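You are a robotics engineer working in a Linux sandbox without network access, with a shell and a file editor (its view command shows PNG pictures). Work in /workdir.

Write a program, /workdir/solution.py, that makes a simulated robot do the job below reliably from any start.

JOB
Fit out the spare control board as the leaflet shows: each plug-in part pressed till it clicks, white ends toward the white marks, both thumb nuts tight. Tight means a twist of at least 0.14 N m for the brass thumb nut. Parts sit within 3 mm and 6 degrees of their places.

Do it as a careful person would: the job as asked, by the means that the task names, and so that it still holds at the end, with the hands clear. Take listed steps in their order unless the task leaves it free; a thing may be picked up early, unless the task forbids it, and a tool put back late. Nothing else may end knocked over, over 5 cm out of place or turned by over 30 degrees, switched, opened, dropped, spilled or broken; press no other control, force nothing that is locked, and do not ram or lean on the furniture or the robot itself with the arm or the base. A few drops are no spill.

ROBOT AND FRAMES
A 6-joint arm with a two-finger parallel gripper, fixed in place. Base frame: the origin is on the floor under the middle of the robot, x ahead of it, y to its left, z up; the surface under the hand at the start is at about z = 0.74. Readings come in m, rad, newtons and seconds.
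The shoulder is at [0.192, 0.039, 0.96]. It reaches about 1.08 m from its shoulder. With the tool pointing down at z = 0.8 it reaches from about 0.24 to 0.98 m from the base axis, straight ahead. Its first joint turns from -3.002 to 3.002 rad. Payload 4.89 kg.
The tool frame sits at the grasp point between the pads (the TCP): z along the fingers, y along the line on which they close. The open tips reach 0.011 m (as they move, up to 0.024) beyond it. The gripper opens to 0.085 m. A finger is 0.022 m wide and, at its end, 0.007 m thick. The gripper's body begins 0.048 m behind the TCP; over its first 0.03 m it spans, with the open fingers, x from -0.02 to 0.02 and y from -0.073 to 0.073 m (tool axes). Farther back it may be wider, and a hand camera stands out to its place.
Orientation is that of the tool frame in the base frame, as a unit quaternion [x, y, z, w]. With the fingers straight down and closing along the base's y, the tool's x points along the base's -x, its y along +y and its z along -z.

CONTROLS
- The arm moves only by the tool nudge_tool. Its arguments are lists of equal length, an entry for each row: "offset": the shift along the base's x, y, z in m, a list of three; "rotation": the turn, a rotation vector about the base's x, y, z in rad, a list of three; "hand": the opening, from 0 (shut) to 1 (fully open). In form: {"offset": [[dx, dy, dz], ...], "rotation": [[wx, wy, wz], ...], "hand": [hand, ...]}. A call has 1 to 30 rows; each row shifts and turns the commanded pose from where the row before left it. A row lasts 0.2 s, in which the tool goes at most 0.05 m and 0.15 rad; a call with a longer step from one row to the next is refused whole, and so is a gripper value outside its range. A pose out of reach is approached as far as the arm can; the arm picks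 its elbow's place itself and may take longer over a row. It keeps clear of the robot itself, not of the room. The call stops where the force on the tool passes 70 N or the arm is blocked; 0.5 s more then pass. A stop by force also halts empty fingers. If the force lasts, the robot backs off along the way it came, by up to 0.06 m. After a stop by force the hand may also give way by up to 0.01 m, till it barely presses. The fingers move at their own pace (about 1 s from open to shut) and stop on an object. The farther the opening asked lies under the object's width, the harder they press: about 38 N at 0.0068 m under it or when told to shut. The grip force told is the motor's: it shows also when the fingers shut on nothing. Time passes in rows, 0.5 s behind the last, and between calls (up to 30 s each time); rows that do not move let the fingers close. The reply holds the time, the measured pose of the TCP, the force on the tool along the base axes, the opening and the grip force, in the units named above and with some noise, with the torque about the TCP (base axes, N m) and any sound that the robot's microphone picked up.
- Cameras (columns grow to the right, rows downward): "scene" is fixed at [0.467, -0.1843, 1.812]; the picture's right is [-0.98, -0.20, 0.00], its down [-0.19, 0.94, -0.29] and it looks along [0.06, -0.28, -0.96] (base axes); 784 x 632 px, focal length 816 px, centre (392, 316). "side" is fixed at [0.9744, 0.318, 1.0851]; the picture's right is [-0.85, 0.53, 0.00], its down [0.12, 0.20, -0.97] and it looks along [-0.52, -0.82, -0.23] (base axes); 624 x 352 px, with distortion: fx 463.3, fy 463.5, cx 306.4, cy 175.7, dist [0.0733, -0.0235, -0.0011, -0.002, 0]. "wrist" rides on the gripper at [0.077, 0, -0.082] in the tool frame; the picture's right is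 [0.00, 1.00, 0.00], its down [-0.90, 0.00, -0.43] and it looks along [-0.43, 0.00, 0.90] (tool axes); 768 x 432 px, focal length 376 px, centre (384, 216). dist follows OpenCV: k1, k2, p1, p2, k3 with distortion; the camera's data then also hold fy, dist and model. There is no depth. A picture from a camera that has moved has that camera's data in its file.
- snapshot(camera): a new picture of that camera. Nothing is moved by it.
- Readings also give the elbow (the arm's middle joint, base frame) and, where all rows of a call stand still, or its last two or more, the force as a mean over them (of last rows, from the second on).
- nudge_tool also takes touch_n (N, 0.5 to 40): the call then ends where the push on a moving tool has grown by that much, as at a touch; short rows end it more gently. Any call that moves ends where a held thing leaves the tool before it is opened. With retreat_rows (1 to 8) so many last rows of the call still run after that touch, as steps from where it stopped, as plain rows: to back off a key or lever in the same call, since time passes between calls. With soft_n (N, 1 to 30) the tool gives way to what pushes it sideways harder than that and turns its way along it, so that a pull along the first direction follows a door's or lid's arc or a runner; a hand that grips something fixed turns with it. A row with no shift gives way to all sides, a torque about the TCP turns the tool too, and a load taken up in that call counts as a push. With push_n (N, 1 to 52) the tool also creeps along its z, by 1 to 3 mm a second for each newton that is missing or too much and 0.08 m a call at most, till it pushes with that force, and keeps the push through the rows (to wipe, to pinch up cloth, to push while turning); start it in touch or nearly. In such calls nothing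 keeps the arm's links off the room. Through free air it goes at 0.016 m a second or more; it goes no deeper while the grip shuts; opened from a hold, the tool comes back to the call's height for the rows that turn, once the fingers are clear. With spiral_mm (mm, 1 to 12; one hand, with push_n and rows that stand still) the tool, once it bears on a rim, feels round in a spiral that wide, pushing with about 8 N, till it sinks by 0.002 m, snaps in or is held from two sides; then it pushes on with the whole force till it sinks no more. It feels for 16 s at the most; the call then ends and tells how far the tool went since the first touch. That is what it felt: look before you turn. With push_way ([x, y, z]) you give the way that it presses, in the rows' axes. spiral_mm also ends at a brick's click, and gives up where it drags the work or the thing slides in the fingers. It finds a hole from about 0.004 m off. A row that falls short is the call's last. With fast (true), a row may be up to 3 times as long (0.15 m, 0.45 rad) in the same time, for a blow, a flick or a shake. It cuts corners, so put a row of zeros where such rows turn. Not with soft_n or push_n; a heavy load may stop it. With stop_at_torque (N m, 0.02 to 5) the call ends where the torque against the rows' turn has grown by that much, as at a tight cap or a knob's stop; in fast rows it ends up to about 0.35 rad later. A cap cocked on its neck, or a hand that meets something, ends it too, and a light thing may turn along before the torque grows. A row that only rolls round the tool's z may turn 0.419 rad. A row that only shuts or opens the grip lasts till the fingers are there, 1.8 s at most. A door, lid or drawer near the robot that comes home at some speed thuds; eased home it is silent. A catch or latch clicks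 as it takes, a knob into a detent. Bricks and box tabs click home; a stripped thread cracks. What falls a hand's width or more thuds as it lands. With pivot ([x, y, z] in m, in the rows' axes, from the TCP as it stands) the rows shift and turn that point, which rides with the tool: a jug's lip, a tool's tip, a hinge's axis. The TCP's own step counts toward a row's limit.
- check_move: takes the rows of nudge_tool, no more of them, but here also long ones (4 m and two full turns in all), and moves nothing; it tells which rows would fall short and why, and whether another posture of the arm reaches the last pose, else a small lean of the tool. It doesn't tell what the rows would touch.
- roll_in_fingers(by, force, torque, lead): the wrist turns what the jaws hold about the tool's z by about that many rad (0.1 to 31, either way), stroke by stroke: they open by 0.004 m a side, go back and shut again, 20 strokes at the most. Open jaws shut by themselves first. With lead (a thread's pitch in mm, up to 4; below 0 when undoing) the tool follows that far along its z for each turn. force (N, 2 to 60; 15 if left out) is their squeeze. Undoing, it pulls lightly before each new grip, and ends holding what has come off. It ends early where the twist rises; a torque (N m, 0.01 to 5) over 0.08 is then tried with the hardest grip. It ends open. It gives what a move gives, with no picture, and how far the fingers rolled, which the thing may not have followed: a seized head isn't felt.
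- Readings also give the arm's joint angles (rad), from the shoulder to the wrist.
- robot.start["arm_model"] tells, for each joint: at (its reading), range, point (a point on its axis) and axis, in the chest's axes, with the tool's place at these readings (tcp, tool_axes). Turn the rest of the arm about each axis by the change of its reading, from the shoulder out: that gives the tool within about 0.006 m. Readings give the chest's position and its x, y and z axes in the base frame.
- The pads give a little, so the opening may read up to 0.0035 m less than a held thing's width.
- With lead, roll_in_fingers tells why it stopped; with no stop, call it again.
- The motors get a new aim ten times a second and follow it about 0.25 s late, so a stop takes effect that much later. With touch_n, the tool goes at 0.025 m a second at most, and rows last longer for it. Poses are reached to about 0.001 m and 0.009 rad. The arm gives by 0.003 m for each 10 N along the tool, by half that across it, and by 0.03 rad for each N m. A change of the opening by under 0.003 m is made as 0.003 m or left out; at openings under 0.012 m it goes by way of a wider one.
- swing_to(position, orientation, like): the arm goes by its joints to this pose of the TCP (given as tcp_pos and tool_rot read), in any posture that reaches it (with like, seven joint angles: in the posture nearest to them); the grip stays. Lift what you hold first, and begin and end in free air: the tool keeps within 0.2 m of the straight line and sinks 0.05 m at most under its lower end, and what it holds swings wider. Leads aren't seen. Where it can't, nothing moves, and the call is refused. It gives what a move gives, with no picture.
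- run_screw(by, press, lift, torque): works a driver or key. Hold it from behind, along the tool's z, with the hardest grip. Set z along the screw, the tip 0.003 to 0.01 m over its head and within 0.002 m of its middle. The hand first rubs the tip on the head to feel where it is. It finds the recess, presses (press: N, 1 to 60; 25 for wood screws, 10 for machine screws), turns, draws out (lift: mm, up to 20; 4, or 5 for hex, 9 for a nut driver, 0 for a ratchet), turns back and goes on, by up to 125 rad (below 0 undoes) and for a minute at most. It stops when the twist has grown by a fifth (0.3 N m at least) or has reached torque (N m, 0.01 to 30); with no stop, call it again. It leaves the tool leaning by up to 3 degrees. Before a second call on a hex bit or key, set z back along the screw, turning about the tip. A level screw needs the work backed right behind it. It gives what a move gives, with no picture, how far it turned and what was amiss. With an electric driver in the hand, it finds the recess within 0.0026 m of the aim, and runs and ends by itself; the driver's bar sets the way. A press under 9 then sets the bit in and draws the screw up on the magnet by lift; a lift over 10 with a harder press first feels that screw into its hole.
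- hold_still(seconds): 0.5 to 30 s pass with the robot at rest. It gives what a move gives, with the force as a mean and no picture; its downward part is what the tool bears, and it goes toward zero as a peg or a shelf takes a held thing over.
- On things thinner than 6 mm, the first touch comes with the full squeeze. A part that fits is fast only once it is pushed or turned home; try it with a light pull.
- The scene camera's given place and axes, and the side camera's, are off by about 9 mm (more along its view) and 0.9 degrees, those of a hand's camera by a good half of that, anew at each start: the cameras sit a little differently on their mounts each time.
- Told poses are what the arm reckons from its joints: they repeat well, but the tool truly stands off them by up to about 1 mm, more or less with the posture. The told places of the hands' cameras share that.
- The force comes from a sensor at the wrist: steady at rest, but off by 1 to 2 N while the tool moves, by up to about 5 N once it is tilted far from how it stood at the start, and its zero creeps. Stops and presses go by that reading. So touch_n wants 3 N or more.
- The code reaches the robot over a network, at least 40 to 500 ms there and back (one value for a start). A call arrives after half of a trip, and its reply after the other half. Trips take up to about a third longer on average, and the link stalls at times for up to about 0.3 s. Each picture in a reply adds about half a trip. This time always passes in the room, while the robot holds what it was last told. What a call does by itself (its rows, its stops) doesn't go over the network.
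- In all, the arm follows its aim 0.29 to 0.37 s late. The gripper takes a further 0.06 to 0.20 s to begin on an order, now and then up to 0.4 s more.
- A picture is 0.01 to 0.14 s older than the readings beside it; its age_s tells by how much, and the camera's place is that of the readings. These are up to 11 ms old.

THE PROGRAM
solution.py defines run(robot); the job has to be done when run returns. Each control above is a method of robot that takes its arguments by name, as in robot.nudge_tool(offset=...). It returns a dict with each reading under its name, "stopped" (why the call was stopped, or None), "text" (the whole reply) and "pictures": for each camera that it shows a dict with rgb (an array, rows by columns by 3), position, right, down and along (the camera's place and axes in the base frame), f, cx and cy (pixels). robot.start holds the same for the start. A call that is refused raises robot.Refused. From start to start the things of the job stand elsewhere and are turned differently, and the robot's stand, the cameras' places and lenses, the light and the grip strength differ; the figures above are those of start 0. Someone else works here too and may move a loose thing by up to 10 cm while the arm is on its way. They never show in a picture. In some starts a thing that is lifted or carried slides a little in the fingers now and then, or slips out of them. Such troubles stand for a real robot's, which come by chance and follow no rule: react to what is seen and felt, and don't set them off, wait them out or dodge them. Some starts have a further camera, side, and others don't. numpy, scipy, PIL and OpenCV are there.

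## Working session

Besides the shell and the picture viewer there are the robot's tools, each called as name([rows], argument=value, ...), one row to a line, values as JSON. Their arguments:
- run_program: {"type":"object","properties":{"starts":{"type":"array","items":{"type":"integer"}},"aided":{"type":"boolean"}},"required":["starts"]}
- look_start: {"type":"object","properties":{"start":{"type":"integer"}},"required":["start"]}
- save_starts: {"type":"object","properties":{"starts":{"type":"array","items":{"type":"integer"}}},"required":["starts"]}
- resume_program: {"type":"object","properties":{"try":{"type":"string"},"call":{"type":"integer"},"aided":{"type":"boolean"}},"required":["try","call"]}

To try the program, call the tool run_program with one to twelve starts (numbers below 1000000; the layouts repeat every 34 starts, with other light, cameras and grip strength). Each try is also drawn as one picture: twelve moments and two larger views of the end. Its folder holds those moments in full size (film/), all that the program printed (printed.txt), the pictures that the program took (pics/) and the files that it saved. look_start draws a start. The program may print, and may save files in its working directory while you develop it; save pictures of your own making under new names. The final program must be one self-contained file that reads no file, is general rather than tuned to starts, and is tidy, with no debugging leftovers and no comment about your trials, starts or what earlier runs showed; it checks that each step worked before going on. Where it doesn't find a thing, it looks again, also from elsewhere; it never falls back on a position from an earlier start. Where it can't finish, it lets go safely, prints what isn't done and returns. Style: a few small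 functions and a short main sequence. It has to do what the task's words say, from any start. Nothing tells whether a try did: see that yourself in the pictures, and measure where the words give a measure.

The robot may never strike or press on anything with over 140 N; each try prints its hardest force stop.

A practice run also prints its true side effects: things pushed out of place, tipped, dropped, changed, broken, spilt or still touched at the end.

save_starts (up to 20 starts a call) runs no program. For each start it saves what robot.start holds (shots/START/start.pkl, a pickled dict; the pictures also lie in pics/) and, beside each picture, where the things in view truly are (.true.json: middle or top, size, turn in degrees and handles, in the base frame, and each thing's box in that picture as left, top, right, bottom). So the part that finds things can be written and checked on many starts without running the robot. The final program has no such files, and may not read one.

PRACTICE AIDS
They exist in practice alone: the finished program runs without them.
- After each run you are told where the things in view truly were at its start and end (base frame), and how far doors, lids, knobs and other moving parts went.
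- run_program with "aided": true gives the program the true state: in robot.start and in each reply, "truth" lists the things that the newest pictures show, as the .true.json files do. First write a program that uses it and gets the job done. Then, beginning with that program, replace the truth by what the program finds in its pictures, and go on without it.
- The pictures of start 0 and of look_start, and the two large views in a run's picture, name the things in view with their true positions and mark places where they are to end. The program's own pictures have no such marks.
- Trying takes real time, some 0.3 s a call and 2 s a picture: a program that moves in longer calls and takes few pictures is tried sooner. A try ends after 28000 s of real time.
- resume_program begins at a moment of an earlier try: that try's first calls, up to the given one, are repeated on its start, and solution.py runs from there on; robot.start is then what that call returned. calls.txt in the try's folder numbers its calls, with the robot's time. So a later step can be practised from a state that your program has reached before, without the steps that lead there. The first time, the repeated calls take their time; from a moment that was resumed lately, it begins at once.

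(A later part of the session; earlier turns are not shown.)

```bash
cd /workdir && cat src/c_vision.py src/d_arm.py
```

```text
# ---------------------------------------------------------------- pictures

HUES = {RED: (2, 9), ORANGE: (21, 9), BRASS: (40, 6), YELLOW: (50, 6), GREEN: (130, 35),
        TEAL: (180, 18), BLUE: (220, 18), PURPLE: (280, 35)}


class Camera:
    def __init__(self, place, focal, middle, size):
        self.pose, self.focal, self.middle, self.size = place, focal, np.array(middle), np.array(size)

    def project(self, points):
        local = apply(inv(self.pose), points)
        return local[..., :2] / np.maximum(local[..., 2:], 1) * self.focal + self.middle

    def depth(self, points):
        return (points - self.pose[:3, 3]) @ self.pose[:3, 2]

    def rays(self, pixels):
        flat = (pixels - self.middle) / self.focal
        return flat @ self.pose[:3, :2].T + self.pose[:3, 2]

    def on_level(self, pixels, height):
        rays = self.rays(pixels)
        return self.pose[:3, 3] + rays * (height - self.pose[2, 3]) / np.minimum(rays[..., 2:], -1e-3)

    def window(self, points, margin=0):
        pixels = self.project(points)
        low = np.clip(pixels.min(0) - margin, 0, self.size).astype(int)
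        return low, np.clip(pixels.max(0) + margin + 2, 0, self.size).astype(int)

    def render(self, things):
        """The depth and the colour that the things' models give each pixel."""
        depths = np.full(self.size[::-1], np.inf, np.float32)
        colours = np.zeros(self.size[::-1], np.uint8)
        for thing in things:
            local = Camera(inv(thing.pose) @ self.pose, self.focal, self.middle, self.size)
            for prism in thing.shape.prisms:
                (left, top), (right, bottom) = local.window(prism.corners)
                pixels = np.moveaxis(np.mgrid[top:bottom, left:right][::-1], 0, -1)
                depth = prism.cast(local.pose[:3, 3], local.rays(pixels))
                nearer = depth < depths[top:bottom, left:right]
                depths[top:bottom, left:right][nearer] = depth[nearer]
                colours[top:bottom, left:right][nearer] = prism.colour
        return depths, colours


class View(Camera):
    """A picture. The mount corrects the camera's told place; the cover hides what lies behind it."""

    def __init__(self, picture, base, mount=np.eye(4), cover=()):
        axes = Rotation.from_matrix(np.transpose([picture[k] for k in ("right", "down", "along")]))
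        self.told = base @ pose(axes.as_matrix(), np.multiply(picture["position"], 1000))
        self.rgb = picture["rgb"]
        super().__init__(self.told @ mount, picture["f"], [picture["cx"] - 0.5, picture["cy"] - 0.5],
                         self.rgb.shape[1::-1])
        self.hide(cover)

    def hide(self, cover):
        self.cover = list(cover)
        self.cover_depth = cv2.erode(self.render(cover)[0], np.ones((7, 7)))

    @cached_property
    def linear(self):
        return cv2.GaussianBlur((np.float32(self.rgb) / 255) ** 2.2, (0, 0), 0.6)

    @cached_property
    def tones(self):
        """Hue, vividness and brightness, judged against the grey of the table."""
        image = cv2.GaussianBlur(np.float32(self.rgb), (0, 0), 0.6)
        _, saturation, value = cv2.split(cv2.cvtColor(image, cv2.COLOR_RGB2HSV))
        grey = (saturation < 0.3) & (value > 50) & (value < 245) & np.isinf(self.cover_depth)
        cast = np.median(image[grey][::7] / value[grey][::7, None], 0) if grey.any() else np.ones(3)
        image = np.minimum(image / np.float32(cast / cast.max()), 255)
        hue, saturation, value = cv2.split(cv2.cvtColor(image, cv2.COLOR_RGB2HSV))
        vivid = ramp(saturation, 0.2, 0.4) * ramp(saturation * value, 8, 20)
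        level = np.where(grey, value, np.median(value[grey]) if grey.any() else value)
        level = cv2.resize(cv2.medianBlur(np.uint8(level[::4, ::4]), 31), tuple(self.size))
        return hue, vivid, value / np.maximum(level, 10)

    def likeness(self, colour, crop=np.s_[:, :]):
        """From -1 to 1, how well each pixel goes with the colour."""
        hue, vivid, light = (tone[crop] for tone in self.tones)
        if colour in HUES:
            middle, spread = HUES[colour]
            off = abs((hue - middle + 180) % 360 - 180)
            return 1.7 * vivid * ramp(off, 1.6 * spread, 0.7 * spread) - 0.7
        if colour == HOLE:
            return 1.6 * ramp(light, 0.7, 0.35) - 0.6
        plain = {BLACK: 1.6 * ramp(light, 0.85, 0.4) - 0.6,
                 WHITE: ramp(light, 1.0, 1.3) - 0.2 - 0.6 * ramp(light, 0.7, 0.4),
                 GREY: ramp(light, 1.1, 0.8) - 0.5}.get(colour, 0)
        return plain * (1 - vivid) - 0.7 * vivid

    @cached_property
    def outlines(self):
        """Thin edges as two maps: their strength times the cosine and sine of twice their angle."""
        image = np.log(cv2.GaussianBlur(np.float32(self.rgb), (0, 0), 0.8) + 25)
        dx, dy = (cv2.Sobel(image, -1, *order, scale=1 / 8) for order in ((1, 0), (0, 1)))
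        double = np.stack([dot(dx, dx) - dot(dy, dy), 2 * dot(dx, dy)])
        size = np.hypot(*double) + 1e-9
        angle = np.arctan2(double[1], double[0]) / 2
        rows, columns = np.indices(size.shape, np.float32)
        crest = np.all([size >= cv2.remap(size, columns + s * np.cos(angle), rows + s * np.sin(angle),
                                          cv2.INTER_LINEAR) for s in (-1, 1)], 0)
        return double / size * crest * ramp(np.sqrt(size), 0.015, 0.09)

    def edge_offsets(self, pixels, normals, reach):
        """How far along each normal the nearest clear edge lies, and how clear it is."""
        steps = np.arange(-reach - 1.5, reach + 1.6, 0.5)
        lines = pixels[:, None] + steps[:, None] * normals[:, None]
        beside = normals[:, None, ::-1] * [1, -1]
        profile = sum(cv2.remap(self.linear, np.float32(lines + k * beside), None, cv2.INTER_CUBIC)
                      for k in (-1, 0, 1)) / 3
        slope = norm(profile[:, 2:] - profile[:, :-2], axis=-1)
        slope *= 116 / np.maximum(profile.mean((1, 2)), 0.005)[:, None] ** 0.55
        before, here, after, steps = slope[:, :-2], slope[:, 1:-1], slope[:, 2:], steps[2:-2]
        peak = (here >= before) & (here >= after)
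        best = (here * peak * np.exp(-0.5 * (steps / (0.6 * reach)) ** 2)).argmax(1)
        a, b, c = (values[np.arange(len(best)), best] for values in (before, here, after))
        offsets = steps[best] + 0.25 * np.clip((a - c) / (a - 2 * b + c - 1e-6), -1, 1)
        return offsets, ramp(b, 2, 14) * peak.any(1)


# ---------------------------------------------------------------- fitting models to pictures

FREE, LEVEL, FLAT = (1, 1, 1, 1, 1, 1), (1, 1, 1, 0, 0, 1), (1, 1, 0, 0, 0, 1)
SHIFTS, ACROSS = (1, 1, 1, 0, 0, 0), (1, 1, 0, 0, 0, 0)


class Evidence:
    """Rates poses of one shape against the part of one view around some points."""

    def __init__(self, shape, view, around, backdrop=()):
        self.shape, self.view = shape, view
        self.scale = view.focal / max(np.median(view.depth(around)), 50)
        self.low, high = view.window(around, 1.3 * shape.radius * self.scale)
        self.low = np.minimum(self.low, view.size - 3)
        high = np.maximum(high, self.low + 3)
        crop = np.s_[self.low[1]:high[1], self.low[0]:high[0]]
        self.camera = Camera(view.pose, view.focal, view.middle - self.low, high - self.low)
        depth, known = self.camera.render(backdrop)
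        self.depth = np.minimum(depth + 3, view.cover_depth[crop])
        self.depth[[0, -1]] = self.depth[:, [0, -1]] = 0
        self.colours = np.unique(shape.colours)
        layers = [np.minimum(view.likeness(colour, crop),
                             1 - cv2.dilate(np.uint8(known == colour), np.ones((5, 5))) * (colour > METAL))
                  for colour in self.colours]
        self.sharp = np.float32([*view.outlines[:, crop[0], crop[1]], *layers])
        self.layer = np.searchsorted(self.colours, np.arange(len(COLOURS))) + 2
        self.blur(0)

    def blur(self, size):
        sigma = max(size * self.scale, 0.8)
        self.maps = np.array([cv2.GaussianBlur(layer, (0, 0), sigma) for layer in self.sharp])
        self.maps[:2] *= 2.5 * np.sqrt(0.8 * sigma)

    def rate(self, poses):
        """The colour and the edge rating of each pose."""
        shape, count = self.shape, self.shape.samples
        local = inv(self.view.pose) @ poses
        eyes = -dot(local[:, :3, :3].swapaxes(1, 2), local[:, None, :3, 3]) - shape.centre
        used, which = np.unique((eyes @ DIRECTIONS.T).argmax(1), return_inverse=True)
        places, tangents, colours, area, length = (
            np.array(column)[which] for column in zip(*map(shape.aspect, used)))
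        local = np.float32(local[:, :3])
        points = local[..., :3] @ places + local[..., 3:]
        flat = points[:, :2] / np.maximum(points[:, 2:], 1)
        u, v = (np.clip(flat[:, i] * np.float32(self.camera.focal) + np.float32(self.camera.middle[i] + 0.5),
                        0, self.camera.size[i] - 1).astype(np.int32) for i in (0, 1))
        cell = v * np.int32(self.camera.size[0]) + u
        shown = points[:, 2] < self.depth.take(cell)
        faces = self.maps.take(self.layer[colours] * self.depth.size + cell[:, :count])
        tangents = local[..., :3] @ tangents
        du, dv = (tangents[:, :2] - flat[..., count:] * tangents[:, 2:]).swapaxes(0, 1)
        edges = (self.maps[0].take(cell[:, count:]) * (dv * dv - du * du)
                 - self.maps[1].take(cell[:, count:]) * 2 * du * dv) / (du * du + dv * dv + 1e-6)
        return np.array([(faces * shown[:, :count]).mean(1) * area / shape.radius ** 2,
                         (edges * shown[:, count:]).mean(1) * length / shape.radius / 5])


def rate(evidence, poses):
    return np.mean([each.rate(poses).sum(0) for each in evidence], 0)


def distinct(shape, poses, scores, apart, count):
    """Indices of the best poses whose corners lie apart from those of any better one."""
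    axes = np.array([Z]) if shape is NUT else np.eye(3)
    corners = apply(poses, shape.centre + np.r_[axes, -axes] * shape.radius * 0.7)
    left, kept = np.argsort(-scores), []
    while len(left) and len(kept) < count:
        kept.append(left[0])
        left = left[norm(corners[left] - corners[left[0]], axis=-1).max(1) > apart]
    return np.array(kept)


def climb(evidence, poses, freedom, stages, axes=np.eye(3)):
    """Improve many poses at once by random steps, from blurred evidence to sharp, keeping the best."""
    shape = evidence[0].shape
    for size, rounds, count in stages:
        for each in evidence:
            each.blur(size)
        scores = rate(evidence, poses)
        tries = max(1, 300 // len(poses))
        for _ in range(rounds):
            spread = size * np.repeat([0.8, 1.2 / shape.radius], 3) * RANDOM.uniform(0.3, 1.5)
            trials = np.tile(poses, (tries, 1, 1))
            twist = (RANDOM.normal(size=(len(trials), 6)) * spread * freedom) @ np.kron(np.eye(2), axes.T)
            trials = twisted(trials, twist, apply(trials, shape.centre[None])[:, 0])
            rated = np.r_[scores, rate(evidence, trials)]
            best = rated.reshape(tries + 1, -1).argmax(0) * len(poses) + np.arange(len(poses))
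            poses, scores = np.r_[poses, trials][best], rated[best]
        kept = distinct(shape, poses, scores, 1.5 * size, count)
        poses, scores = poses[kept], scores[kept]
    return poses, scores


def edge_terms(thing, view, reach, pivot):
    """For each visible edge sample: how a twist about the pivot moves it, its offset and its weight."""
    points, tangents, _ = thing.shape.edges_seen(apply(inv(thing.pose), view.pose[:3, 3]))
    points, tangents = apply(thing.pose, points), tangents @ thing.pose[:3, :3].T
    pixels, depth = view.project(points), view.depth(points)
    u, v = np.clip(pixels, 0, view.size - 1).astype(int).T
    shown = ((pixels > 5) & (pixels < view.size - 6)).all(1) & (depth > 20)
    shown &= view.cover_depth[v, u] > depth
    if not shown.any():
        return np.zeros((0, 6)), np.zeros(0), np.zeros(0)
    points, tangents, pixels = points[shown], tangents[shown], pixels[shown]
    normals = unit(view.project(points + 0.1 * tangents) - pixels)[:, ::-1] * [1, -1]
    slopes = np.stack([dot(view.project(points + 0.01 * axis) - pixels, normals) for axis in (X, Y, Z)], 1) * 100
    return np.c_[slopes, np.cross(points - pivot, slopes)], *view.edge_offsets(pixels, normals, reach)


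def robust_step(slopes, offsets, weights, reach, stiffness, pull=0):
    step = np.zeros(slopes.shape[1])
    for _ in range(5):
        trust = weights / (1 + ((offsets - slopes @ step) / (0.25 * reach)) ** 2)
        step = np.linalg.solve(slopes.T @ (slopes * trust[:, None]) + stiffness,
                               slopes.T @ (trust * offsets) + pull)
    return step


def refine(thing, views, freedom=FREE, reaches=(3, 2, 2), axes=np.eye(3)):
    """Pull the thing's edges onto those in the views, along the free axes only."""
    basis = np.kron(np.eye(2), axes) * np.repeat([1, 1 / thing.shape.radius], 3) * freedom
    for reach in reaches:
        pivot = thing.centre
        slopes, offsets, weights = map(np.concatenate, zip(*(edge_terms(thing, v, reach, pivot) for v in views)))
        step = robust_step(slopes @ basis, offsets, weights, reach, 2 * np.eye(6))
        thing.pose = twisted(thing.pose, basis @ step, pivot)
    return float(np.sum(weights * (abs(offsets) < 1)) / max(len(weights), 20))


def track(thing, view, freedom, axes, backdrop=()):
    """Follow a thing that is about where it is thought to be; says how well its edges then fit."""
    evidence = [Evidence(thing.shape, view, thing.centre + 5 * DIRECTIONS, backdrop)]
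    thing.pose = climb(evidence, thing.pose[None], freedom, [(1.2, 3, 1), (0.6, 4, 1)], axes)[0][0]
    return refine(thing, [view], freedom, axes=axes)


# ---------------------------------------------------------------- room for the hand

WALL = 380
OVERHEAD = Camera(shift(50, -50, 1e5) @ spin(X, 180), 1e5, [750, 550], [1500, 1100])


def hand_down(yaw, pitch=0.0):
    """The fingers pointing down; a positive pitch leans the hand with its camera on the high side."""
    return spin(Z, yaw) @ spin(Y, np.add(pitch, 180))


def lean(poses):
    return np.degrees(np.arccos(np.clip(-poses[..., 2, 2], -1, 1)))


@lru_cache(maxsize=None)
def hand_points(opening):
    """Points on the fingers, and coarser ones on the knuckles, the gripper's body and the camera."""
    prisms = finger_prisms(opening)
    body = [block(0, 0, 40, 146, -110, -65, NONE), block(62, 0, 70, 36, -125, -62, NONE)]
    body += [disc(0, 0, 80, z - 15, z, NONE, 16) for z in range(-78, -190, -30)]
    fingers = Shape(prisms[:2] + prisms[3:5], 2.6)
    coarse = Shape([prisms[2], prisms[5], *body], 14)
    return [np.r_[shape.corners, shape.edge_samples[0]] for shape in (fingers, coarse)]


class Ground:
    """The height map of some things on the bench."""

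    def __init__(self, things):
        self.height = np.maximum(OVERHEAD.pose[2, 3] - OVERHEAD.render(things)[0], 0).astype(np.float32)
        self.height[:int(OVERHEAD.project(Y * WALL)[1])] = 2000
        self.widened = {}

    def heights(self, x, y, margin):
        if margin not in self.widened:
            self.widened[margin] = cv2.dilate(self.height, np.ones((2 * margin + 1,) * 2))
        left, back = np.float32(OVERHEAD.on_level(np.zeros(2), 0)[:2])
        return cv2.remap(self.widened[margin], x - left, back - y, cv2.INTER_NEAREST, borderMode=cv2.BORDER_REPLICATE)

    def under(self, points, margin=0):
        """The greatest height within the margin of each point."""
        x, y = (np.float32(points[..., i]).reshape(len(points) if points.ndim > 1 else 1, -1) for i in (0, 1))
        return self.heights(x, y, margin).reshape(points.shape[:-1])[()]

    def gap(self, poses, points, margin):
        """How far the points, carried by each of the poses, could sink before they meet the ground."""
        points, rows = np.float32(np.c_[points, np.ones(len(points))].T), np.float32(poses).reshape(-1, 4, 4)
        gaps = np.zeros(len(rows))
        for first in range(0, len(rows), 200):
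            x, y, z = (rows[first:first + 200, i] @ points for i in range(3))
            gaps[first:first + 200] = (z - self.heights(x, y, margin)).min(1)
        return gaps.reshape(poses.shape[:-2])[()]

    def room(self, poses, opening, margin):
        """How far the hand at each pose could sink before it comes too near to something."""
        fingers, body = hand_points(round(opening))
        return np.minimum(self.gap(poses, fingers, margin), self.gap(poses, body, margin + 6) - 4)


# ---------------------------------------------------------------- the arm

class Arm:
    """The robot, with poses in the bench's frame."""

    def __init__(self, robot):
        self.robot, self.reply = robot, robot.start
        self.base, self.mount, self.fingers = shift(z=-740), np.eye(4), np.eye(4)
        self.aim, self.opening, self.load = self.pose, 85, None
        model = robot.start["arm_model"]
        joints = np.add(model["point"], robot.start["chest position"]) * 1000
        side, along = np.array(model["axis"][1]), np.array(model["tool_axes"][2])
        hand = np.subtract(model["tcp"], model["point"][5]) * 1000
        self.shoulder, self.offset = joints[0], (joints[5] - joints[0]) @ side
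        self.upper, self.fore = (norm(np.cross(joints[b] - joints[a], side)) for a, b in ((1, 3), (3, 4)))
        self.hand_length, self.wrist_length = hand @ along, norm(np.cross(hand, along))
        self.lens = inv(self.pose) @ View(robot.start["pictures"]["wrist"], self.base).told

    @property
    def pose(self):
        rotation = Rotation.from_quat(self.reply["tool_rot"]).as_matrix()
        return self.base @ pose(rotation, np.multiply(self.reply["tcp_pos"], 1000)) @ self.fingers

    @property
    def width(self):
        return self.reply["gripper_width"] * 1000

    @property
    def force(self):
        return self.base[:3, :3] @ self.reply["wrist_force"]

    def rebase(self, origin):
        self.base, self.aim = inv(origin) @ self.base, inv(origin) @ self.aim

    def posture(self, poses):
        """For tool poses: the joint angles (rad) and points along the forearm and the wrist."""
        local = inv(self.base) @ poses
        x, z = local[..., :3, 0], local[..., :3, 2]
        centre = local[..., :3, 3] - self.hand_length * z - self.shoulder
        radius = np.maximum(norm(centre[..., :2], axis=-1), self.offset)
        pan = np.radians(heading(centre)) - np.arcsin(self.offset / radius)
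        out = np.stack([np.cos(pan), np.sin(pan), 0 * pan], -1)
        side = np.cross(Z, out)
        link = unit(np.cross(z, side))
        wrist = centre - self.wrist_length * link
        ahead, up = dot(wrist, out), wrist[..., 2]
        stretch = (ahead ** 2 + up ** 2 - self.upper ** 2 - self.fore ** 2) / (2 * self.upper * self.fore)
        elbow = np.arccos(np.clip(stretch, -1, 1))
        lift = np.arctan2(ahead, up) - np.arctan2(self.fore * np.sin(elbow), self.upper + self.fore * np.cos(elbow))
        angles = [pan, lift, elbow, lift + elbow + np.arctan2(link[..., 2], dot(link, out)),
                  np.arccos(np.clip(dot(z, side), -1, 1)), np.arctan2(dot(np.cross(x, link), z), -dot(link, x))]
        points = np.stack([centre, wrist, wrist - self.offset * side], -2) + self.shoulder
        return np.stack(angles, -1), apply(self.base, points)

    def reaches(self, poses, ground):
        angles, points = self.posture(poses)
        within = (angles > [-2.9, -0.5, 0.22, 0, 0.45, -2.95]) & (angles < [2.9, 1.9, 2.65, 4.3, 2.45, 2.95])
        off_stand = norm((poses - self.base)[..., :2, 3], axis=-1) > 330
        return within.all(-1) & off_stand & (ground.gap(pose(place=points), np.zeros((1, 3)), 60) > 75).all(-1)

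    def follow(self, poses, **options):
        """Go through the poses, a row for each; says whether nothing stopped the hand."""
        for first in range(0, len(poses), 30):
            aims = np.array([self.aim, *poses[first:first + 30]])
            rows = inv(self.base) @ aims @ inv(self.fingers)
            self.reply = self.robot.nudge_tool(
                offset=(np.diff(rows[:, :3, 3], axis=0) / 1000).tolist(),
                rotation=turn_between(rows[:-1], rows[1:]).tolist(),
                hand=[self.opening / 85] * (len(rows) - 1), **options)
            self.aim = aims[-1]
            if self.reply["stopped"] or "out of reach" in self.reply["text"]:
                self.aim = self.pose
                return False
        return True

    def line(self, start, goal, step=45.0):
        count = int(max(norm((goal - start)[:3, 3]) / step, angle_between(start, goal) / 8)) + 1
        share = np.arange(1, count + 1)[:, None] / count
        twist = np.r_[(goal - start)[:3, 3], turn_between(start, goal)]
        return list(twisted(start, share * twist, start[:3, 3]))

    def move(self, goal, step=45.0, **options):
        return self.follow(self.line(self.aim, goal, step), **options)

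    def grip(self, opening):
        self.opening = float(np.clip(opening, 0, 85))
        self.follow([self.aim] * 2)

    def close_in(self, goal, way, distances):
        """Come warily to the goal from along the way, leg by leg, making up for the joints' lag."""
        return all(self.move(self.aim @ inv(self.pose) @ shift(*way * distance) @ goal, 3, touch_n=6)
                   for distance in distances)

    def feel(self, way, distance):
        """Sink against the way till something is touched; says whether it was."""
        return not self.move(shift(*way * -distance) @ self.aim, 1, touch_n=3.5)

    def crossing(self, start, goal):
        """Poses that lead round the robot from start to goal and keep the last joint off its stops."""
        ends = np.array([start, goal])
        pan, roll = self.posture(ends)[0][:, [0, 5]].T
        tilts = unit(np.cross(ends[:, :3, 2], Z)) * np.radians(lean(ends))[:, None]
        yaws = heading(-(Rotation.from_rotvec(-tilts).as_matrix() @ ends[:, :3, :3])[:, :, 0])
        yaws[1] -= 360 * np.round((np.diff(yaws) - np.degrees(np.diff(pan - roll)))[0] / 360)
        pivot = apply(self.base, self.shoulder) * [1, 1, 0]
        spokes = ends[:, :3, 3] - pivot
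        bearings = np.unwrap(np.radians(heading(spokes)))
        table = np.c_[norm(spokes[:, :2], axis=1), bearings, spokes[:, 2], yaws, tilts]
        length = max(norm(spokes[1] - spokes[0]) / 40,
                     (abs(yaws[1] - yaws[0]) + np.degrees(norm(tilts[1] - tilts[0]))) / 8.4)
        while True:
            rows = np.linspace(*table, int(length) + 2)
            places = pivot + np.c_[rows[:, 0] * np.cos(rows[:, 1]), rows[:, 0] * np.sin(rows[:, 1]), rows[:, 2]]
            if norm(np.diff(places, axis=0), axis=1).max() < 48:
                return pose(Rotation.from_rotvec(rows[:, 4:]).as_matrix(), places) @ hand_down(rows[:, 3])
            length += 1

    def travel(self, goal, ground, headroom=30):
        """Rise, cross over and sink to the goal, as low as the ground allows."""
        start, best = self.aim, None
        for level in (0, 60, 80, 100, 125, 150, 190, 240, 300, 360):
            across = self.crossing(*(shift(z=max(level - end[2, 3], 0)) @ end for end in (start, goal)))
            room = ground.room(across, max(self.width, self.opening), 10).min()
            if self.load is not None:
                room = min(room, ground.gap(across, self.load, 15).min())
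            merit = min(room, headroom) - 30 * (~self.reaches(across, ground)).mean()
            if best is None or merit > best[0]:
                best = merit, across
            if merit >= headroom:
                break
        across = best[1]
        return self.follow([*self.line(start, across[0], 25), *across[1:], *self.line(across[-1], goal, 25), goal])

    def look(self):
        hand = Thing(Shape(finger_prisms(self.width), 2), self.pose)
        return View(self.robot.snapshot(camera="wrist")["pictures"]["wrist"], self.base, self.mount, [hand])
```

```bash
cd /workdir && cat src/e_look.py src/f_parts.py src/g_bench.py
```

```text
# ---------------------------------------------------------------- looking

def viewpoints(arm, ground, target, distance, pitches=range(-10, 61, 12)):
    """Hand poses from which the camera looks at the target, and the directions they see it from."""
    yaw, pitch = lattice(np.arange(0, 360, 15), pitches).T
    hands = hand_down(yaw, pitch)
    cameras = hands @ arm.lens @ arm.mount
    ways = -unit(cameras[:, :3, 2] - 0.1 * cameras[:, :3, 1])
    hands[:, :3, 3] = target + ways * distance - cameras[:, :3, 3]
    sight = target + ways[:, None] * np.arange(12, distance, 4)[:, None]
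    usable = arm.reaches(hands, ground) & (ground.room(hands, 85, 10) > 25) & (sight[..., 2] > ground.under(sight) - 4).all(1)
    return hands[usable], ways[usable]


def effort(arm, poses):
    """Roughly the seconds that it takes to get to each pose."""
    return abs(arm.posture(poses)[0] - arm.posture(arm.aim)[0]).max(-1) * 1.5


def look_at(arm, ground, target, distance, earlier=(), slant=0):
    """A view of the target from about that slant, away from the directions of the earlier views."""
    for farther in (1, 1.15, 1.35, 1.7, 2.2):
        hands, ways = viewpoints(arm, ground, target, distance * farther)
        if len(hands):
            cost = abs(np.degrees(np.arccos(ways[:, 2])) - slant) + 3 * effort(arm, hands)
            for view in earlier:
                apart = np.degrees(np.arccos(np.clip(ways @ unit(view.pose[:3, 3] - target), -1, 1)))
                cost += 2 * np.maximum(1.6 * slant - apart, 0)
            arm.travel(hands[cost.argmin()], ground)
            break
    return arm.look()


def spots_of(view, colours, size):
    """Places on the table where the view shows a patch of the colours of about that size."""
    mask = np.float32(np.max([view.likeness(colour) for colour in colours], 0) > 0)
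    rows, columns = np.nonzero(cv2.GaussianBlur(mask, (0, 0), size * view.focal / view.pose[2, 3]) > 0.5)
    return view.on_level(np.c_[columns, rows], 12) * [1, 1, 0]


def find_flat(shape, views, seeds, backdrop=(), first=15):
    """The best pose of a large thing among those that the seeds lead to by sliding on the table."""
    around = apply(seeds, shape.centre[None])[:, 0]
    evidence = [Evidence(shape, view, around, backdrop) for view in views]
    stages = [(first, 6, 100), (7, 10, 20), (3, 10, 5), (1.5, 10, 1)]
    poses, scores = climb(evidence, seeds, FLAT, stages)
    return Thing(shape, poses[0]), scores[0]


def scatter(places, count=1500):
    return pose(place=places[RANDOM.integers(len(places), size=count)]) @ spin(Z, RANDOM.uniform(0, 360, count))


def pad_faces(opening):
    """The light side faces of the two pads that the wrist camera sees, as printed patches."""
    middle = finger_tip(opening) - 20.9
    return Shape([block(-middle, side * (opening / 2 + 4.1), 32.8, 5.2, 11, 11, METAL) for side in (-1, 1)], 1.2)


def sightings(thing, view):
    """Where the view shows the fitted thing's edges: model points and their pixels."""
    points = thing.shape.edges_seen(apply(inv(thing.pose), view.pose[:3, 3]))[0]
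    pixels = view.project(apply(thing.pose, points))
    inside = ((pixels > 0) & (pixels < view.size)).all(1)
    return points[inside], pixels[inside]


def board_in(view):
    """The board's pose as this one view has it, or None."""
    seeds = shift(*RANDOM.normal(0, [12, 12, 8], (200, 3)).T) @ spin(Z, RANDOM.normal(0, 2, 200))
    evidence = [Evidence(BOARD, view, BOARD.corners)]
    board = Thing(BOARD, climb(evidence, seeds, [1, 1, 1, 0, 0, 0.5], [(6, 6, 20), (3, 8, 4), (1.5, 10, 1)])[0][0])
    return board if refine(board, [view], reaches=(5, 4, 3, 2, 2, 2)) > 0.4 else None


def solve_mount(views):
    """The correction of the camera's mount and the board's pose that agree best with all views."""
    seen = [(view, *sightings(board, view)) for view in views if (board := board_in(view))]
    if len(seen) < 4:
        return None

    def unpack(values):
        return twisted(np.eye(4), values.reshape(2, 6) * np.repeat([1, 0.005], 3), np.zeros(3))

    def misfit(values):
        mount, board = unpack(values)
        errors = [Camera(view.told @ mount, view.focal, view.middle, view.size).project(apply(board, points)) - pixels
                  for view, points, pixels in seen]
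        return np.r_[np.concatenate(errors)[::5].ravel(), 0.1 * values[:6], 5 * values[9:11]]

    return tuple(unpack(least_squares(misfit, np.zeros(12), loss="soft_l1", f_scale=0.5).x))


def finger_offset(view, hand, opening):
    """How far the pads show from where the hand's pose puts them, in the tool's axes."""
    expected = hand @ spin(Y, 90)
    pads = Thing(pad_faces(opening), expected)
    view.hide([])
    refine(pads, [view], ACROSS, (7, 5, 3), view.pose[:3, :3])
    refine(pads, [view], SHIFTS, (3, 2, 2))
    return (pads.pose - expected)[:3, 3] @ hand[:3, :3]


def tour_board(arm, ground):
    """Views of the board from all sides, each with the hand's pose and opening."""
    for yaw, pitch, distance, arm.opening in (
            (90, 25, 240, 85), (180, 25, 210, 85), (270, 25, 240, 85), (0, 25, 210, 85),
            (0, 55, 190, 40), (90, 0, 190, 40), (180, 55, 190, 20), (270, 45, 190, 20)):
        hands, _ = viewpoints(arm, ground, 30 * Z, distance, [pitch])
        if len(hands):
            arm.travel(hands[angle_between(hands, hand_down(yaw, pitch)).argmin()], ground)
            yield arm.look(), arm.pose, arm.width
    arm.opening = 85


def calibrate(arm, ground):
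    """Move the frame onto the board, and measure how the wrist camera and the fingers truly sit."""
    for swing in (-40, 80, -40):
        scene = View(arm.robot.snapshot(camera="scene")["pictures"]["scene"], arm.base)
        spots = spots_of(scene, (GREEN, TEAL), 30)
        board, score = find_flat(BOARD, [scene], scatter(spots)) if len(spots) else (None, 0)
        if score > 2:
            arm.rebase(board.pose)
            shots = list(tour_board(arm, ground))
            if solution := solve_mount([view for view, _, _ in shots]):
                arm.mount, origin = solution
                for view, _, _ in shots:
                    view.pose = view.told @ arm.mount
                arm.fingers = shift(*np.median([finger_offset(*shot) for shot in shots], 0))
                arm.lens, arm.aim = inv(arm.fingers) @ arm.lens, arm.aim @ arm.fingers
                arm.rebase(origin)
                return True
        aside = arm.base @ spin(Z, swing) @ inv(arm.base) @ shift(z=max(330 - arm.aim[2, 3], 0)) @ arm.aim
        arm.travel(aside, Ground([]))
    return False


def find_fixtures(views, board):
    """The leaflet and the two holders; the hood, where it shows, points to its holder."""
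    seeds = shift(*RANDOM.uniform([-150, 130], [150, 230], (500, 2)).T) @ spin(Z, RANDOM.uniform(-12, 12, 500))
    leaflet, _ = find_flat(LEAFLET, views, seeds @ spin(X, LEAFLET_LEAN), [board])
    anywhere = lattice(np.arange(-450, 500, 10), np.arange(-300, 200, 10), [0])
    anywhere = anywhere[(abs(anywhere[:, :2]) > [170, 130]).any(1)]
    holder, _ = find_flat(MODULE_HOLDER, views, scatter(anywhere, 3000), [board, leaflet])
    teal = np.concatenate([anywhere[::50]] + [spots_of(view, [TEAL], 8) for view in views])
    teal = teal[(abs(teal[:, :2]) > [150, 100]).any(1)]
    hood, _ = find_flat(HOOD, views, shift(z=21) @ scatter(teal, 500), [board], 8)
    seeds = shift(z=-21) @ hood.pose @ spin(Z, np.repeat([90, -90], 50)) @ shift(x=RANDOM.normal(-29, 4, 100))
    return [leaflet, holder, find_flat(HOOD_HOLDER, views, seeds, [board, hood], 4)[0]]


# ---------------------------------------------------------------- kinds of parts

def grounded(shape, poses, level=0.0):
    """The poses raised or lowered till the shape stands on that level."""
    return shift(z=level - apply(poses, shape.corners)[..., 2].min(-1)) @ poses


def centred(shape, poses, places):
    return pose(poses[..., :3, :3], places - poses[..., :3, :3] @ shape.centre)


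def face_grips(axis, width, low, high):
    """Tool poses whose pads cover enough of a face, and how poor a hold each of them gives."""
    low, high, tip = np.array(low), np.array(high), finger_tip(width)
    flip, angle, aside, depth = lattice([0, 180], np.arange(0, 360, 10), np.arange(-12, 13, 3),
                                        np.arange(-3, 14, 1.5)).T
    square = pose(np.c_[np.cross(axis, Z), axis, Z], (low + high) / 2)
    grips = square @ spin(Z, flip) @ spin(Y, angle) @ shift(aside, 0, depth - tip)
    across, up = lattice(*[np.linspace(0.05, 0.95, 10)] * 2).T
    points = low + (high - low) * np.c_[across, across, up]
    local = apply(inv(grips), points)
    inside = np.minimum(11 - abs(local[..., 0]), tip - local[..., 2])
    share = ramp(inside, -0.3, 0.7)
    area = norm((high - low)[:2]) * (high - low)[2]
    off_centre = norm(share @ points / (share.sum(1, keepdims=True) + 1e-9) - points.mean(0), axis=1)
    costs = 2 * ramp(share.mean(1) * area, min(area, 200), 0) ** 2 + off_centre / 8 + (aside / 25) ** 2
    usable = (share.mean(1) * area > min(0.18 * area, 35)) & (inside.max(1) > 1.8)
    return grips[usable], np.full(usable.sum(), width), costs[usable]


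class Kind:
    """A kind of part: the colours that betray it, its seats on the board, the ways it rests on a
    table, and its faces for the pads (closing axis, width and two corners). It looks alike after
    each of its turns about z. A kind that goes on the posts is held squarely from above."""

    def __init__(self, name, shape, colours, seats, rests, faces, turns=1, on_posts=False):
        self.name, self.shape, self.colours, self.faces, self.on_posts = name, shape, colours, faces, on_posts
        self.seats = [shift(*seat) for seat in seats]
        self.rests = grounded(shape, np.array(rests))
        self.alike = spin(Z, np.arange(turns) * 360 / turns)

    @cached_property
    def grips(self):
        """Tool poses in the part's frame, their widths and their costs."""
        return [np.concatenate(column) for column in zip(*(face_grips(*face) for face in self.faces))]

    def nearest_rest(self, place):
        ups = (self.rests[:, None] @ self.alike)[..., 2, :3].reshape(-1, 3) @ place[:3, :3].T
        up = ups[ups[:, 2].argmax()]
        turn = spin(unit(np.cross(up, Z)), np.degrees(np.arccos(min(up[2], 1))))
        return centred(self.shape, turn @ place, apply(place, self.shape.centre))


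DRIVERS = Kind("stepper driver", DRIVER, [PURPLE, BLACK], [(x, BACK_ROW, SEAT) for x in DRIVER_X],
               [*spin(Y, [0, 96, -96, 180]), *spin(X, [118, -93])],
               [(X, 16.6, (0, -11.3, 6), (0, 11.3, 12.7)), (Y, 22.7, (-8, 0, 6), (8, 0, 12.7))])
PROCESSORS = Kind("processor", PROCESSOR, [BLUE, BLACK], [(PROCESSOR_X, FRONT_ROW, SEAT)],
                  spin(Y, [0, 65, -65, 88, -88, 180]),
                  [(X, 20.8, (0, -12, 6), (0, 12, 12.8)), (Y, 48.6, (-10, 0, 6), (10, 0, 12.8))])
RELAYS = Kind("relay", RELAY, [ORANGE], [(x, FRONT_ROW, SEAT) for x in RELAY_X],
              [*spin(Y, [0, 90, 180]), spin(X, 90)],
              [(X, 17, (0, -10, 6), (0, 10, 28)), (Y, 20, (-8.5, 0, 6), (8.5, 0, 28))], 2)
FUSES = [Kind(f"{COLOURS[colour]} fuse", fuse_shape(colour), [colour], [(x, FRONT_ROW, SEAT)], spin(Y, [87]),
              [(Y, 19.2, (-2.3, 0, 6), (2.3, 0, 18.5)), (X, 5, (0, -9, 6), (0, 9, 18.5))], 2)
         for colour, x in FUSE_X.items()]
HOODS = Kind("hood", HOOD, [TEAL], [(0, BACK_ROW, 43)], spin(Y, [0]), [(Y, 44, (-11, 0, 1), (11, 0, 13))], 2, True)
NUTS = Kind("thumb nut", NUT, [BRASS], [(x, BACK_ROW, 56) for x in POST_X], spin(Y, [0, 90, 180]),
            [(Y, 21.7, (-3, 0, 4.5), (3, 0, 13.5))], 16, True)
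KINDS = [DRIVERS, PROCESSORS, RELAYS, *FUSES, HOODS, NUTS]


class Part(Thing):
    def __init__(self, kind, place):
        super().__init__(kind.shape, place)
        self.kind, self.seated, self.held = kind, False, None


def fit_part(kind, views, spot, backdrop, ground):
    """The part near the spot in the pose that suits the views and the ground best, and its merit."""
    shape = kind.shape
    evidence = [Evidence(shape, view, spot + 12 * DIRECTIONS, backdrop) for view in views]

    def search(turns, freedom, count):
        seeds = centred(shape, turns, spot + RANDOM.normal(0, 3, (len(turns), 3)))
        seeds = seeds if freedom is FREE else grounded(shape, seeds, ground.under(spot))
        stages = [(3, 4, 40 * count), (2, 7, 15 * count), (1.2, 9, 4 * count), (0.6, 10, count)]
        return [Part(kind, found) for found in climb(evidence, seeds, freedom, stages)[0]]

    tumbled = search(pose(Rotation.random(2000, RANDOM).as_matrix()), FREE, 8)
    resting = [Part(kind, kind.nearest_rest(tumbled[0].pose))]
    resting += [search(spin(Z, np.arange(0, 360, 3)) @ rest, FLAT, 1)[0] for rest in kind.rests]
    fits = tumbled + resting
    merit = np.array([refine(fit, views, LEVEL if fit in resting else FREE) for fit in fits])
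    poses = np.array([fit.pose for fit in fits])
    for each in evidence:
        each.blur(0)
    merit += rate(evidence, poses)
    on_level = np.ptp(ground.under(apply(poses, shape.edge_samples[0]), 2), axis=1) < 1
    adrift = ramp(abs(ground.gap(poses, shape.edge_samples[0], 0)), 1.5, 3.5)
    likely = [fit in resting for fit in fits] * (0.1 + 0.4 * on_level) - 0.3 * adrift
    best = (merit + likely).argmax()
    return fits[best], merit[best]


# ---------------------------------------------------------------- what lies where

def raster(columns, rows):
    return [np.array([x, y, 0]) for i, y in enumerate(rows) for x in columns[::(-1) ** i]]


def cells_around(middle, half_x, half_y):
    return np.stack(np.meshgrid(np.arange(-half_x, half_x, 2), np.arange(-half_y, half_y, 2)), -1) + middle[:2]


TABLE_CELLS = cells_around(np.array([50, -15]), 540, 390)
SURVEY = raster((-370, -185, 0, 185, 370), (-250, -70, 110))
WIDE_SURVEY = raster((-420, -240, -60, 120, 300, 480), (-330, -150, 30, 240))
UNSEEN = [Thing(Shape([block(0, 148, 900, 297, -2, 0, NONE)], 10), shift(y=140) @ spin(X, LEAFLET_LEAN)),
          Thing(Shape([block(0, 0, 1400, 1000, 0, 30, NONE)], 10), np.eye(4))]


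class Bench:
    """The things on the bench, as far as they are known."""

    def __init__(self, arm):
        self.arm, self.board, self.parts = arm, Thing(BOARD, np.eye(4)), []
        self.fixtures = [self.board, *UNSEEN]

    def things(self, without=None):
        return [thing for thing in self.fixtures + self.parts if thing is not without]

    def ground(self, without=None):
        return Ground(self.things(without))

    def lacks(self, kind):
        return sum(part.kind is kind for part in self.parts) < len(kind.seats)

    def survey(self, targets, slant=0):
        ground = self.ground()
        return [look_at(self.arm, ground, target + Z * ground.under(target).clip(10, 35), 280, slant=slant)
                for target in targets]

    def stains(self, views, colours, cells):
        """The cells as points, and for each colour how much of each cell shows it unexplained."""
        height = self.ground().under(cells)
        points = np.dstack([cells, height + 7])
        found, seen = np.zeros((len(colours),) + height.shape), np.full(height.shape, 0.01)
        for view in views:
            depth, known = view.render(self.things())
            printed = np.isfinite(view.render([thing for thing in self.fixtures if thing.shape is LEAFLET])[0])
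            pixels, distance = np.float32(view.project(points)), view.depth(points)
            nearest = np.minimum(np.minimum(depth, view.cover_depth), 1e4)
            shows = (cv2.remap(nearest, pixels, None, cv2.INTER_NEAREST) > distance - 30) & (distance > 60)
            weight = shows * (height < 70) * (100 / norm(points - view.pose[:3, 3], axis=-1)) ** 4 * 100
            seen += weight
            for layer, colour in zip(found, colours):
                explained = cv2.dilate(np.uint8((known == colour) | printed), np.ones((9, 9)))
                fresh = (view.likeness(colour) > 0.1) & (explained == 0)
                layer += weight * cv2.remap(cv2.blur(np.float32(fresh), (3, 3)), pixels, None, cv2.INTER_LINEAR)
        return points, dict(zip(colours, found / seen))

    def note_cloths(self, views):
        """Keep the hand well above any large green thing that no model accounts for."""
        points, stains = self.stains(views, [GREEN], TABLE_CELLS)
        cloth = cv2.GaussianBlur(stains[GREEN], (0, 0), 10) > 0.3
        for outline in cv2.findContours(np.uint8(cloth), cv2.RETR_EXTERNAL, cv2.CHAIN_APPROX_SIMPLE)[0]:
            left, top, width, depth = cv2.boundingRect(outline)
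            middle = points[top + depth // 2, left + width // 2]
            if min(width, depth) > 25:
                self.fixtures.append(Thing(Shape([block(*middle[:2], 2 * width, 2 * depth, 0, 80, NONE)], 10), np.eye(4)))

    def inspect(self, kind, spot):
        """Look closely at the spot; a part of that kind that lies there is noted."""
        ground, distance = self.ground(), max(150, 2 * kind.shape.radius)
        views = [look_at(self.arm, ground, spot, distance)]
        points, stains = self.stains(views, kind.colours, cells_around(spot, 40, 40))
        nearby = [peak for peak in peaks(kind, points, stains) if norm((peak - spot)[:2]) < 30]
        if not nearby:
            return False
        for _ in range(2):
            views.append(look_at(self.arm, ground, nearby[0], distance, views, 35))
        part, merit = fit_part(kind, views, nearby[0], self.things(), ground)
        if merit < 2.1 or any(norm(other.centre - part.centre) < 7 for other in self.parts):
            return False
        self.parts.append(part)
        return True

    def search(self, views):
        """Inspect the places where the views hint at parts that are still lacking."""
        kinds = [kind for kind in (HOODS, PROCESSORS, RELAYS, NUTS, *FUSES, DRIVERS) if self.lacks(kind)]
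        for kind in kinds:
            points, stains = self.stains(views, kind.colours, TABLE_CELLS)
            for spot in peaks(kind, points, stains)[:len(kind.seats) + 4]:
                if self.lacks(kind) and not any(part.kind is kind and norm((part.centre - spot)[:2]) < 16
                                                for part in self.parts):
                    self.inspect(kind, spot)

    def find_lacking(self, *rounds):
        for targets, slant in (*rounds, (SURVEY, 25), (WIDE_SURVEY, 0)):
            if any(map(self.lacks, KINDS)):
                self.search(self.survey(targets, slant))

    def find_again(self, part):
        """Forget where the part was and look for it, first there, then round about, then everywhere."""
        self.parts.remove(part)
        spot = part.centre * [1, 1, 0]
        if not self.inspect(part.kind, spot + Z * (self.ground().under(spot) + 8)):
            self.find_lacking(([spot + offset for offset in raster((-50, 50), (-50, 50))], 0), (SURVEY, 0))

    def take_stock(self):
        views = self.survey(SURVEY)
        self.fixtures = [self.board, *find_fixtures(views, self.board)]
        self.note_cloths(views)
        self.search(views)
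        self.find_lacking()


def peaks(kind, points, stains):
    """Where the kind's colours gather, the likeliest places first."""
    places = []
    for colour in kind.colours:
        sigma = 0.2 * kind.shape.radius
        area = cv2.GaussianBlur(stains[colour], (0, 0), sigma) * 8 * np.pi * sigma ** 2
        top = (area == cv2.dilate(area, np.ones((9, 9)))) & (area > {PURPLE: 1.5, BLACK: 40}.get(colour, 8))
        places += list(points[top][np.argsort(-area[top])])
    return places
```

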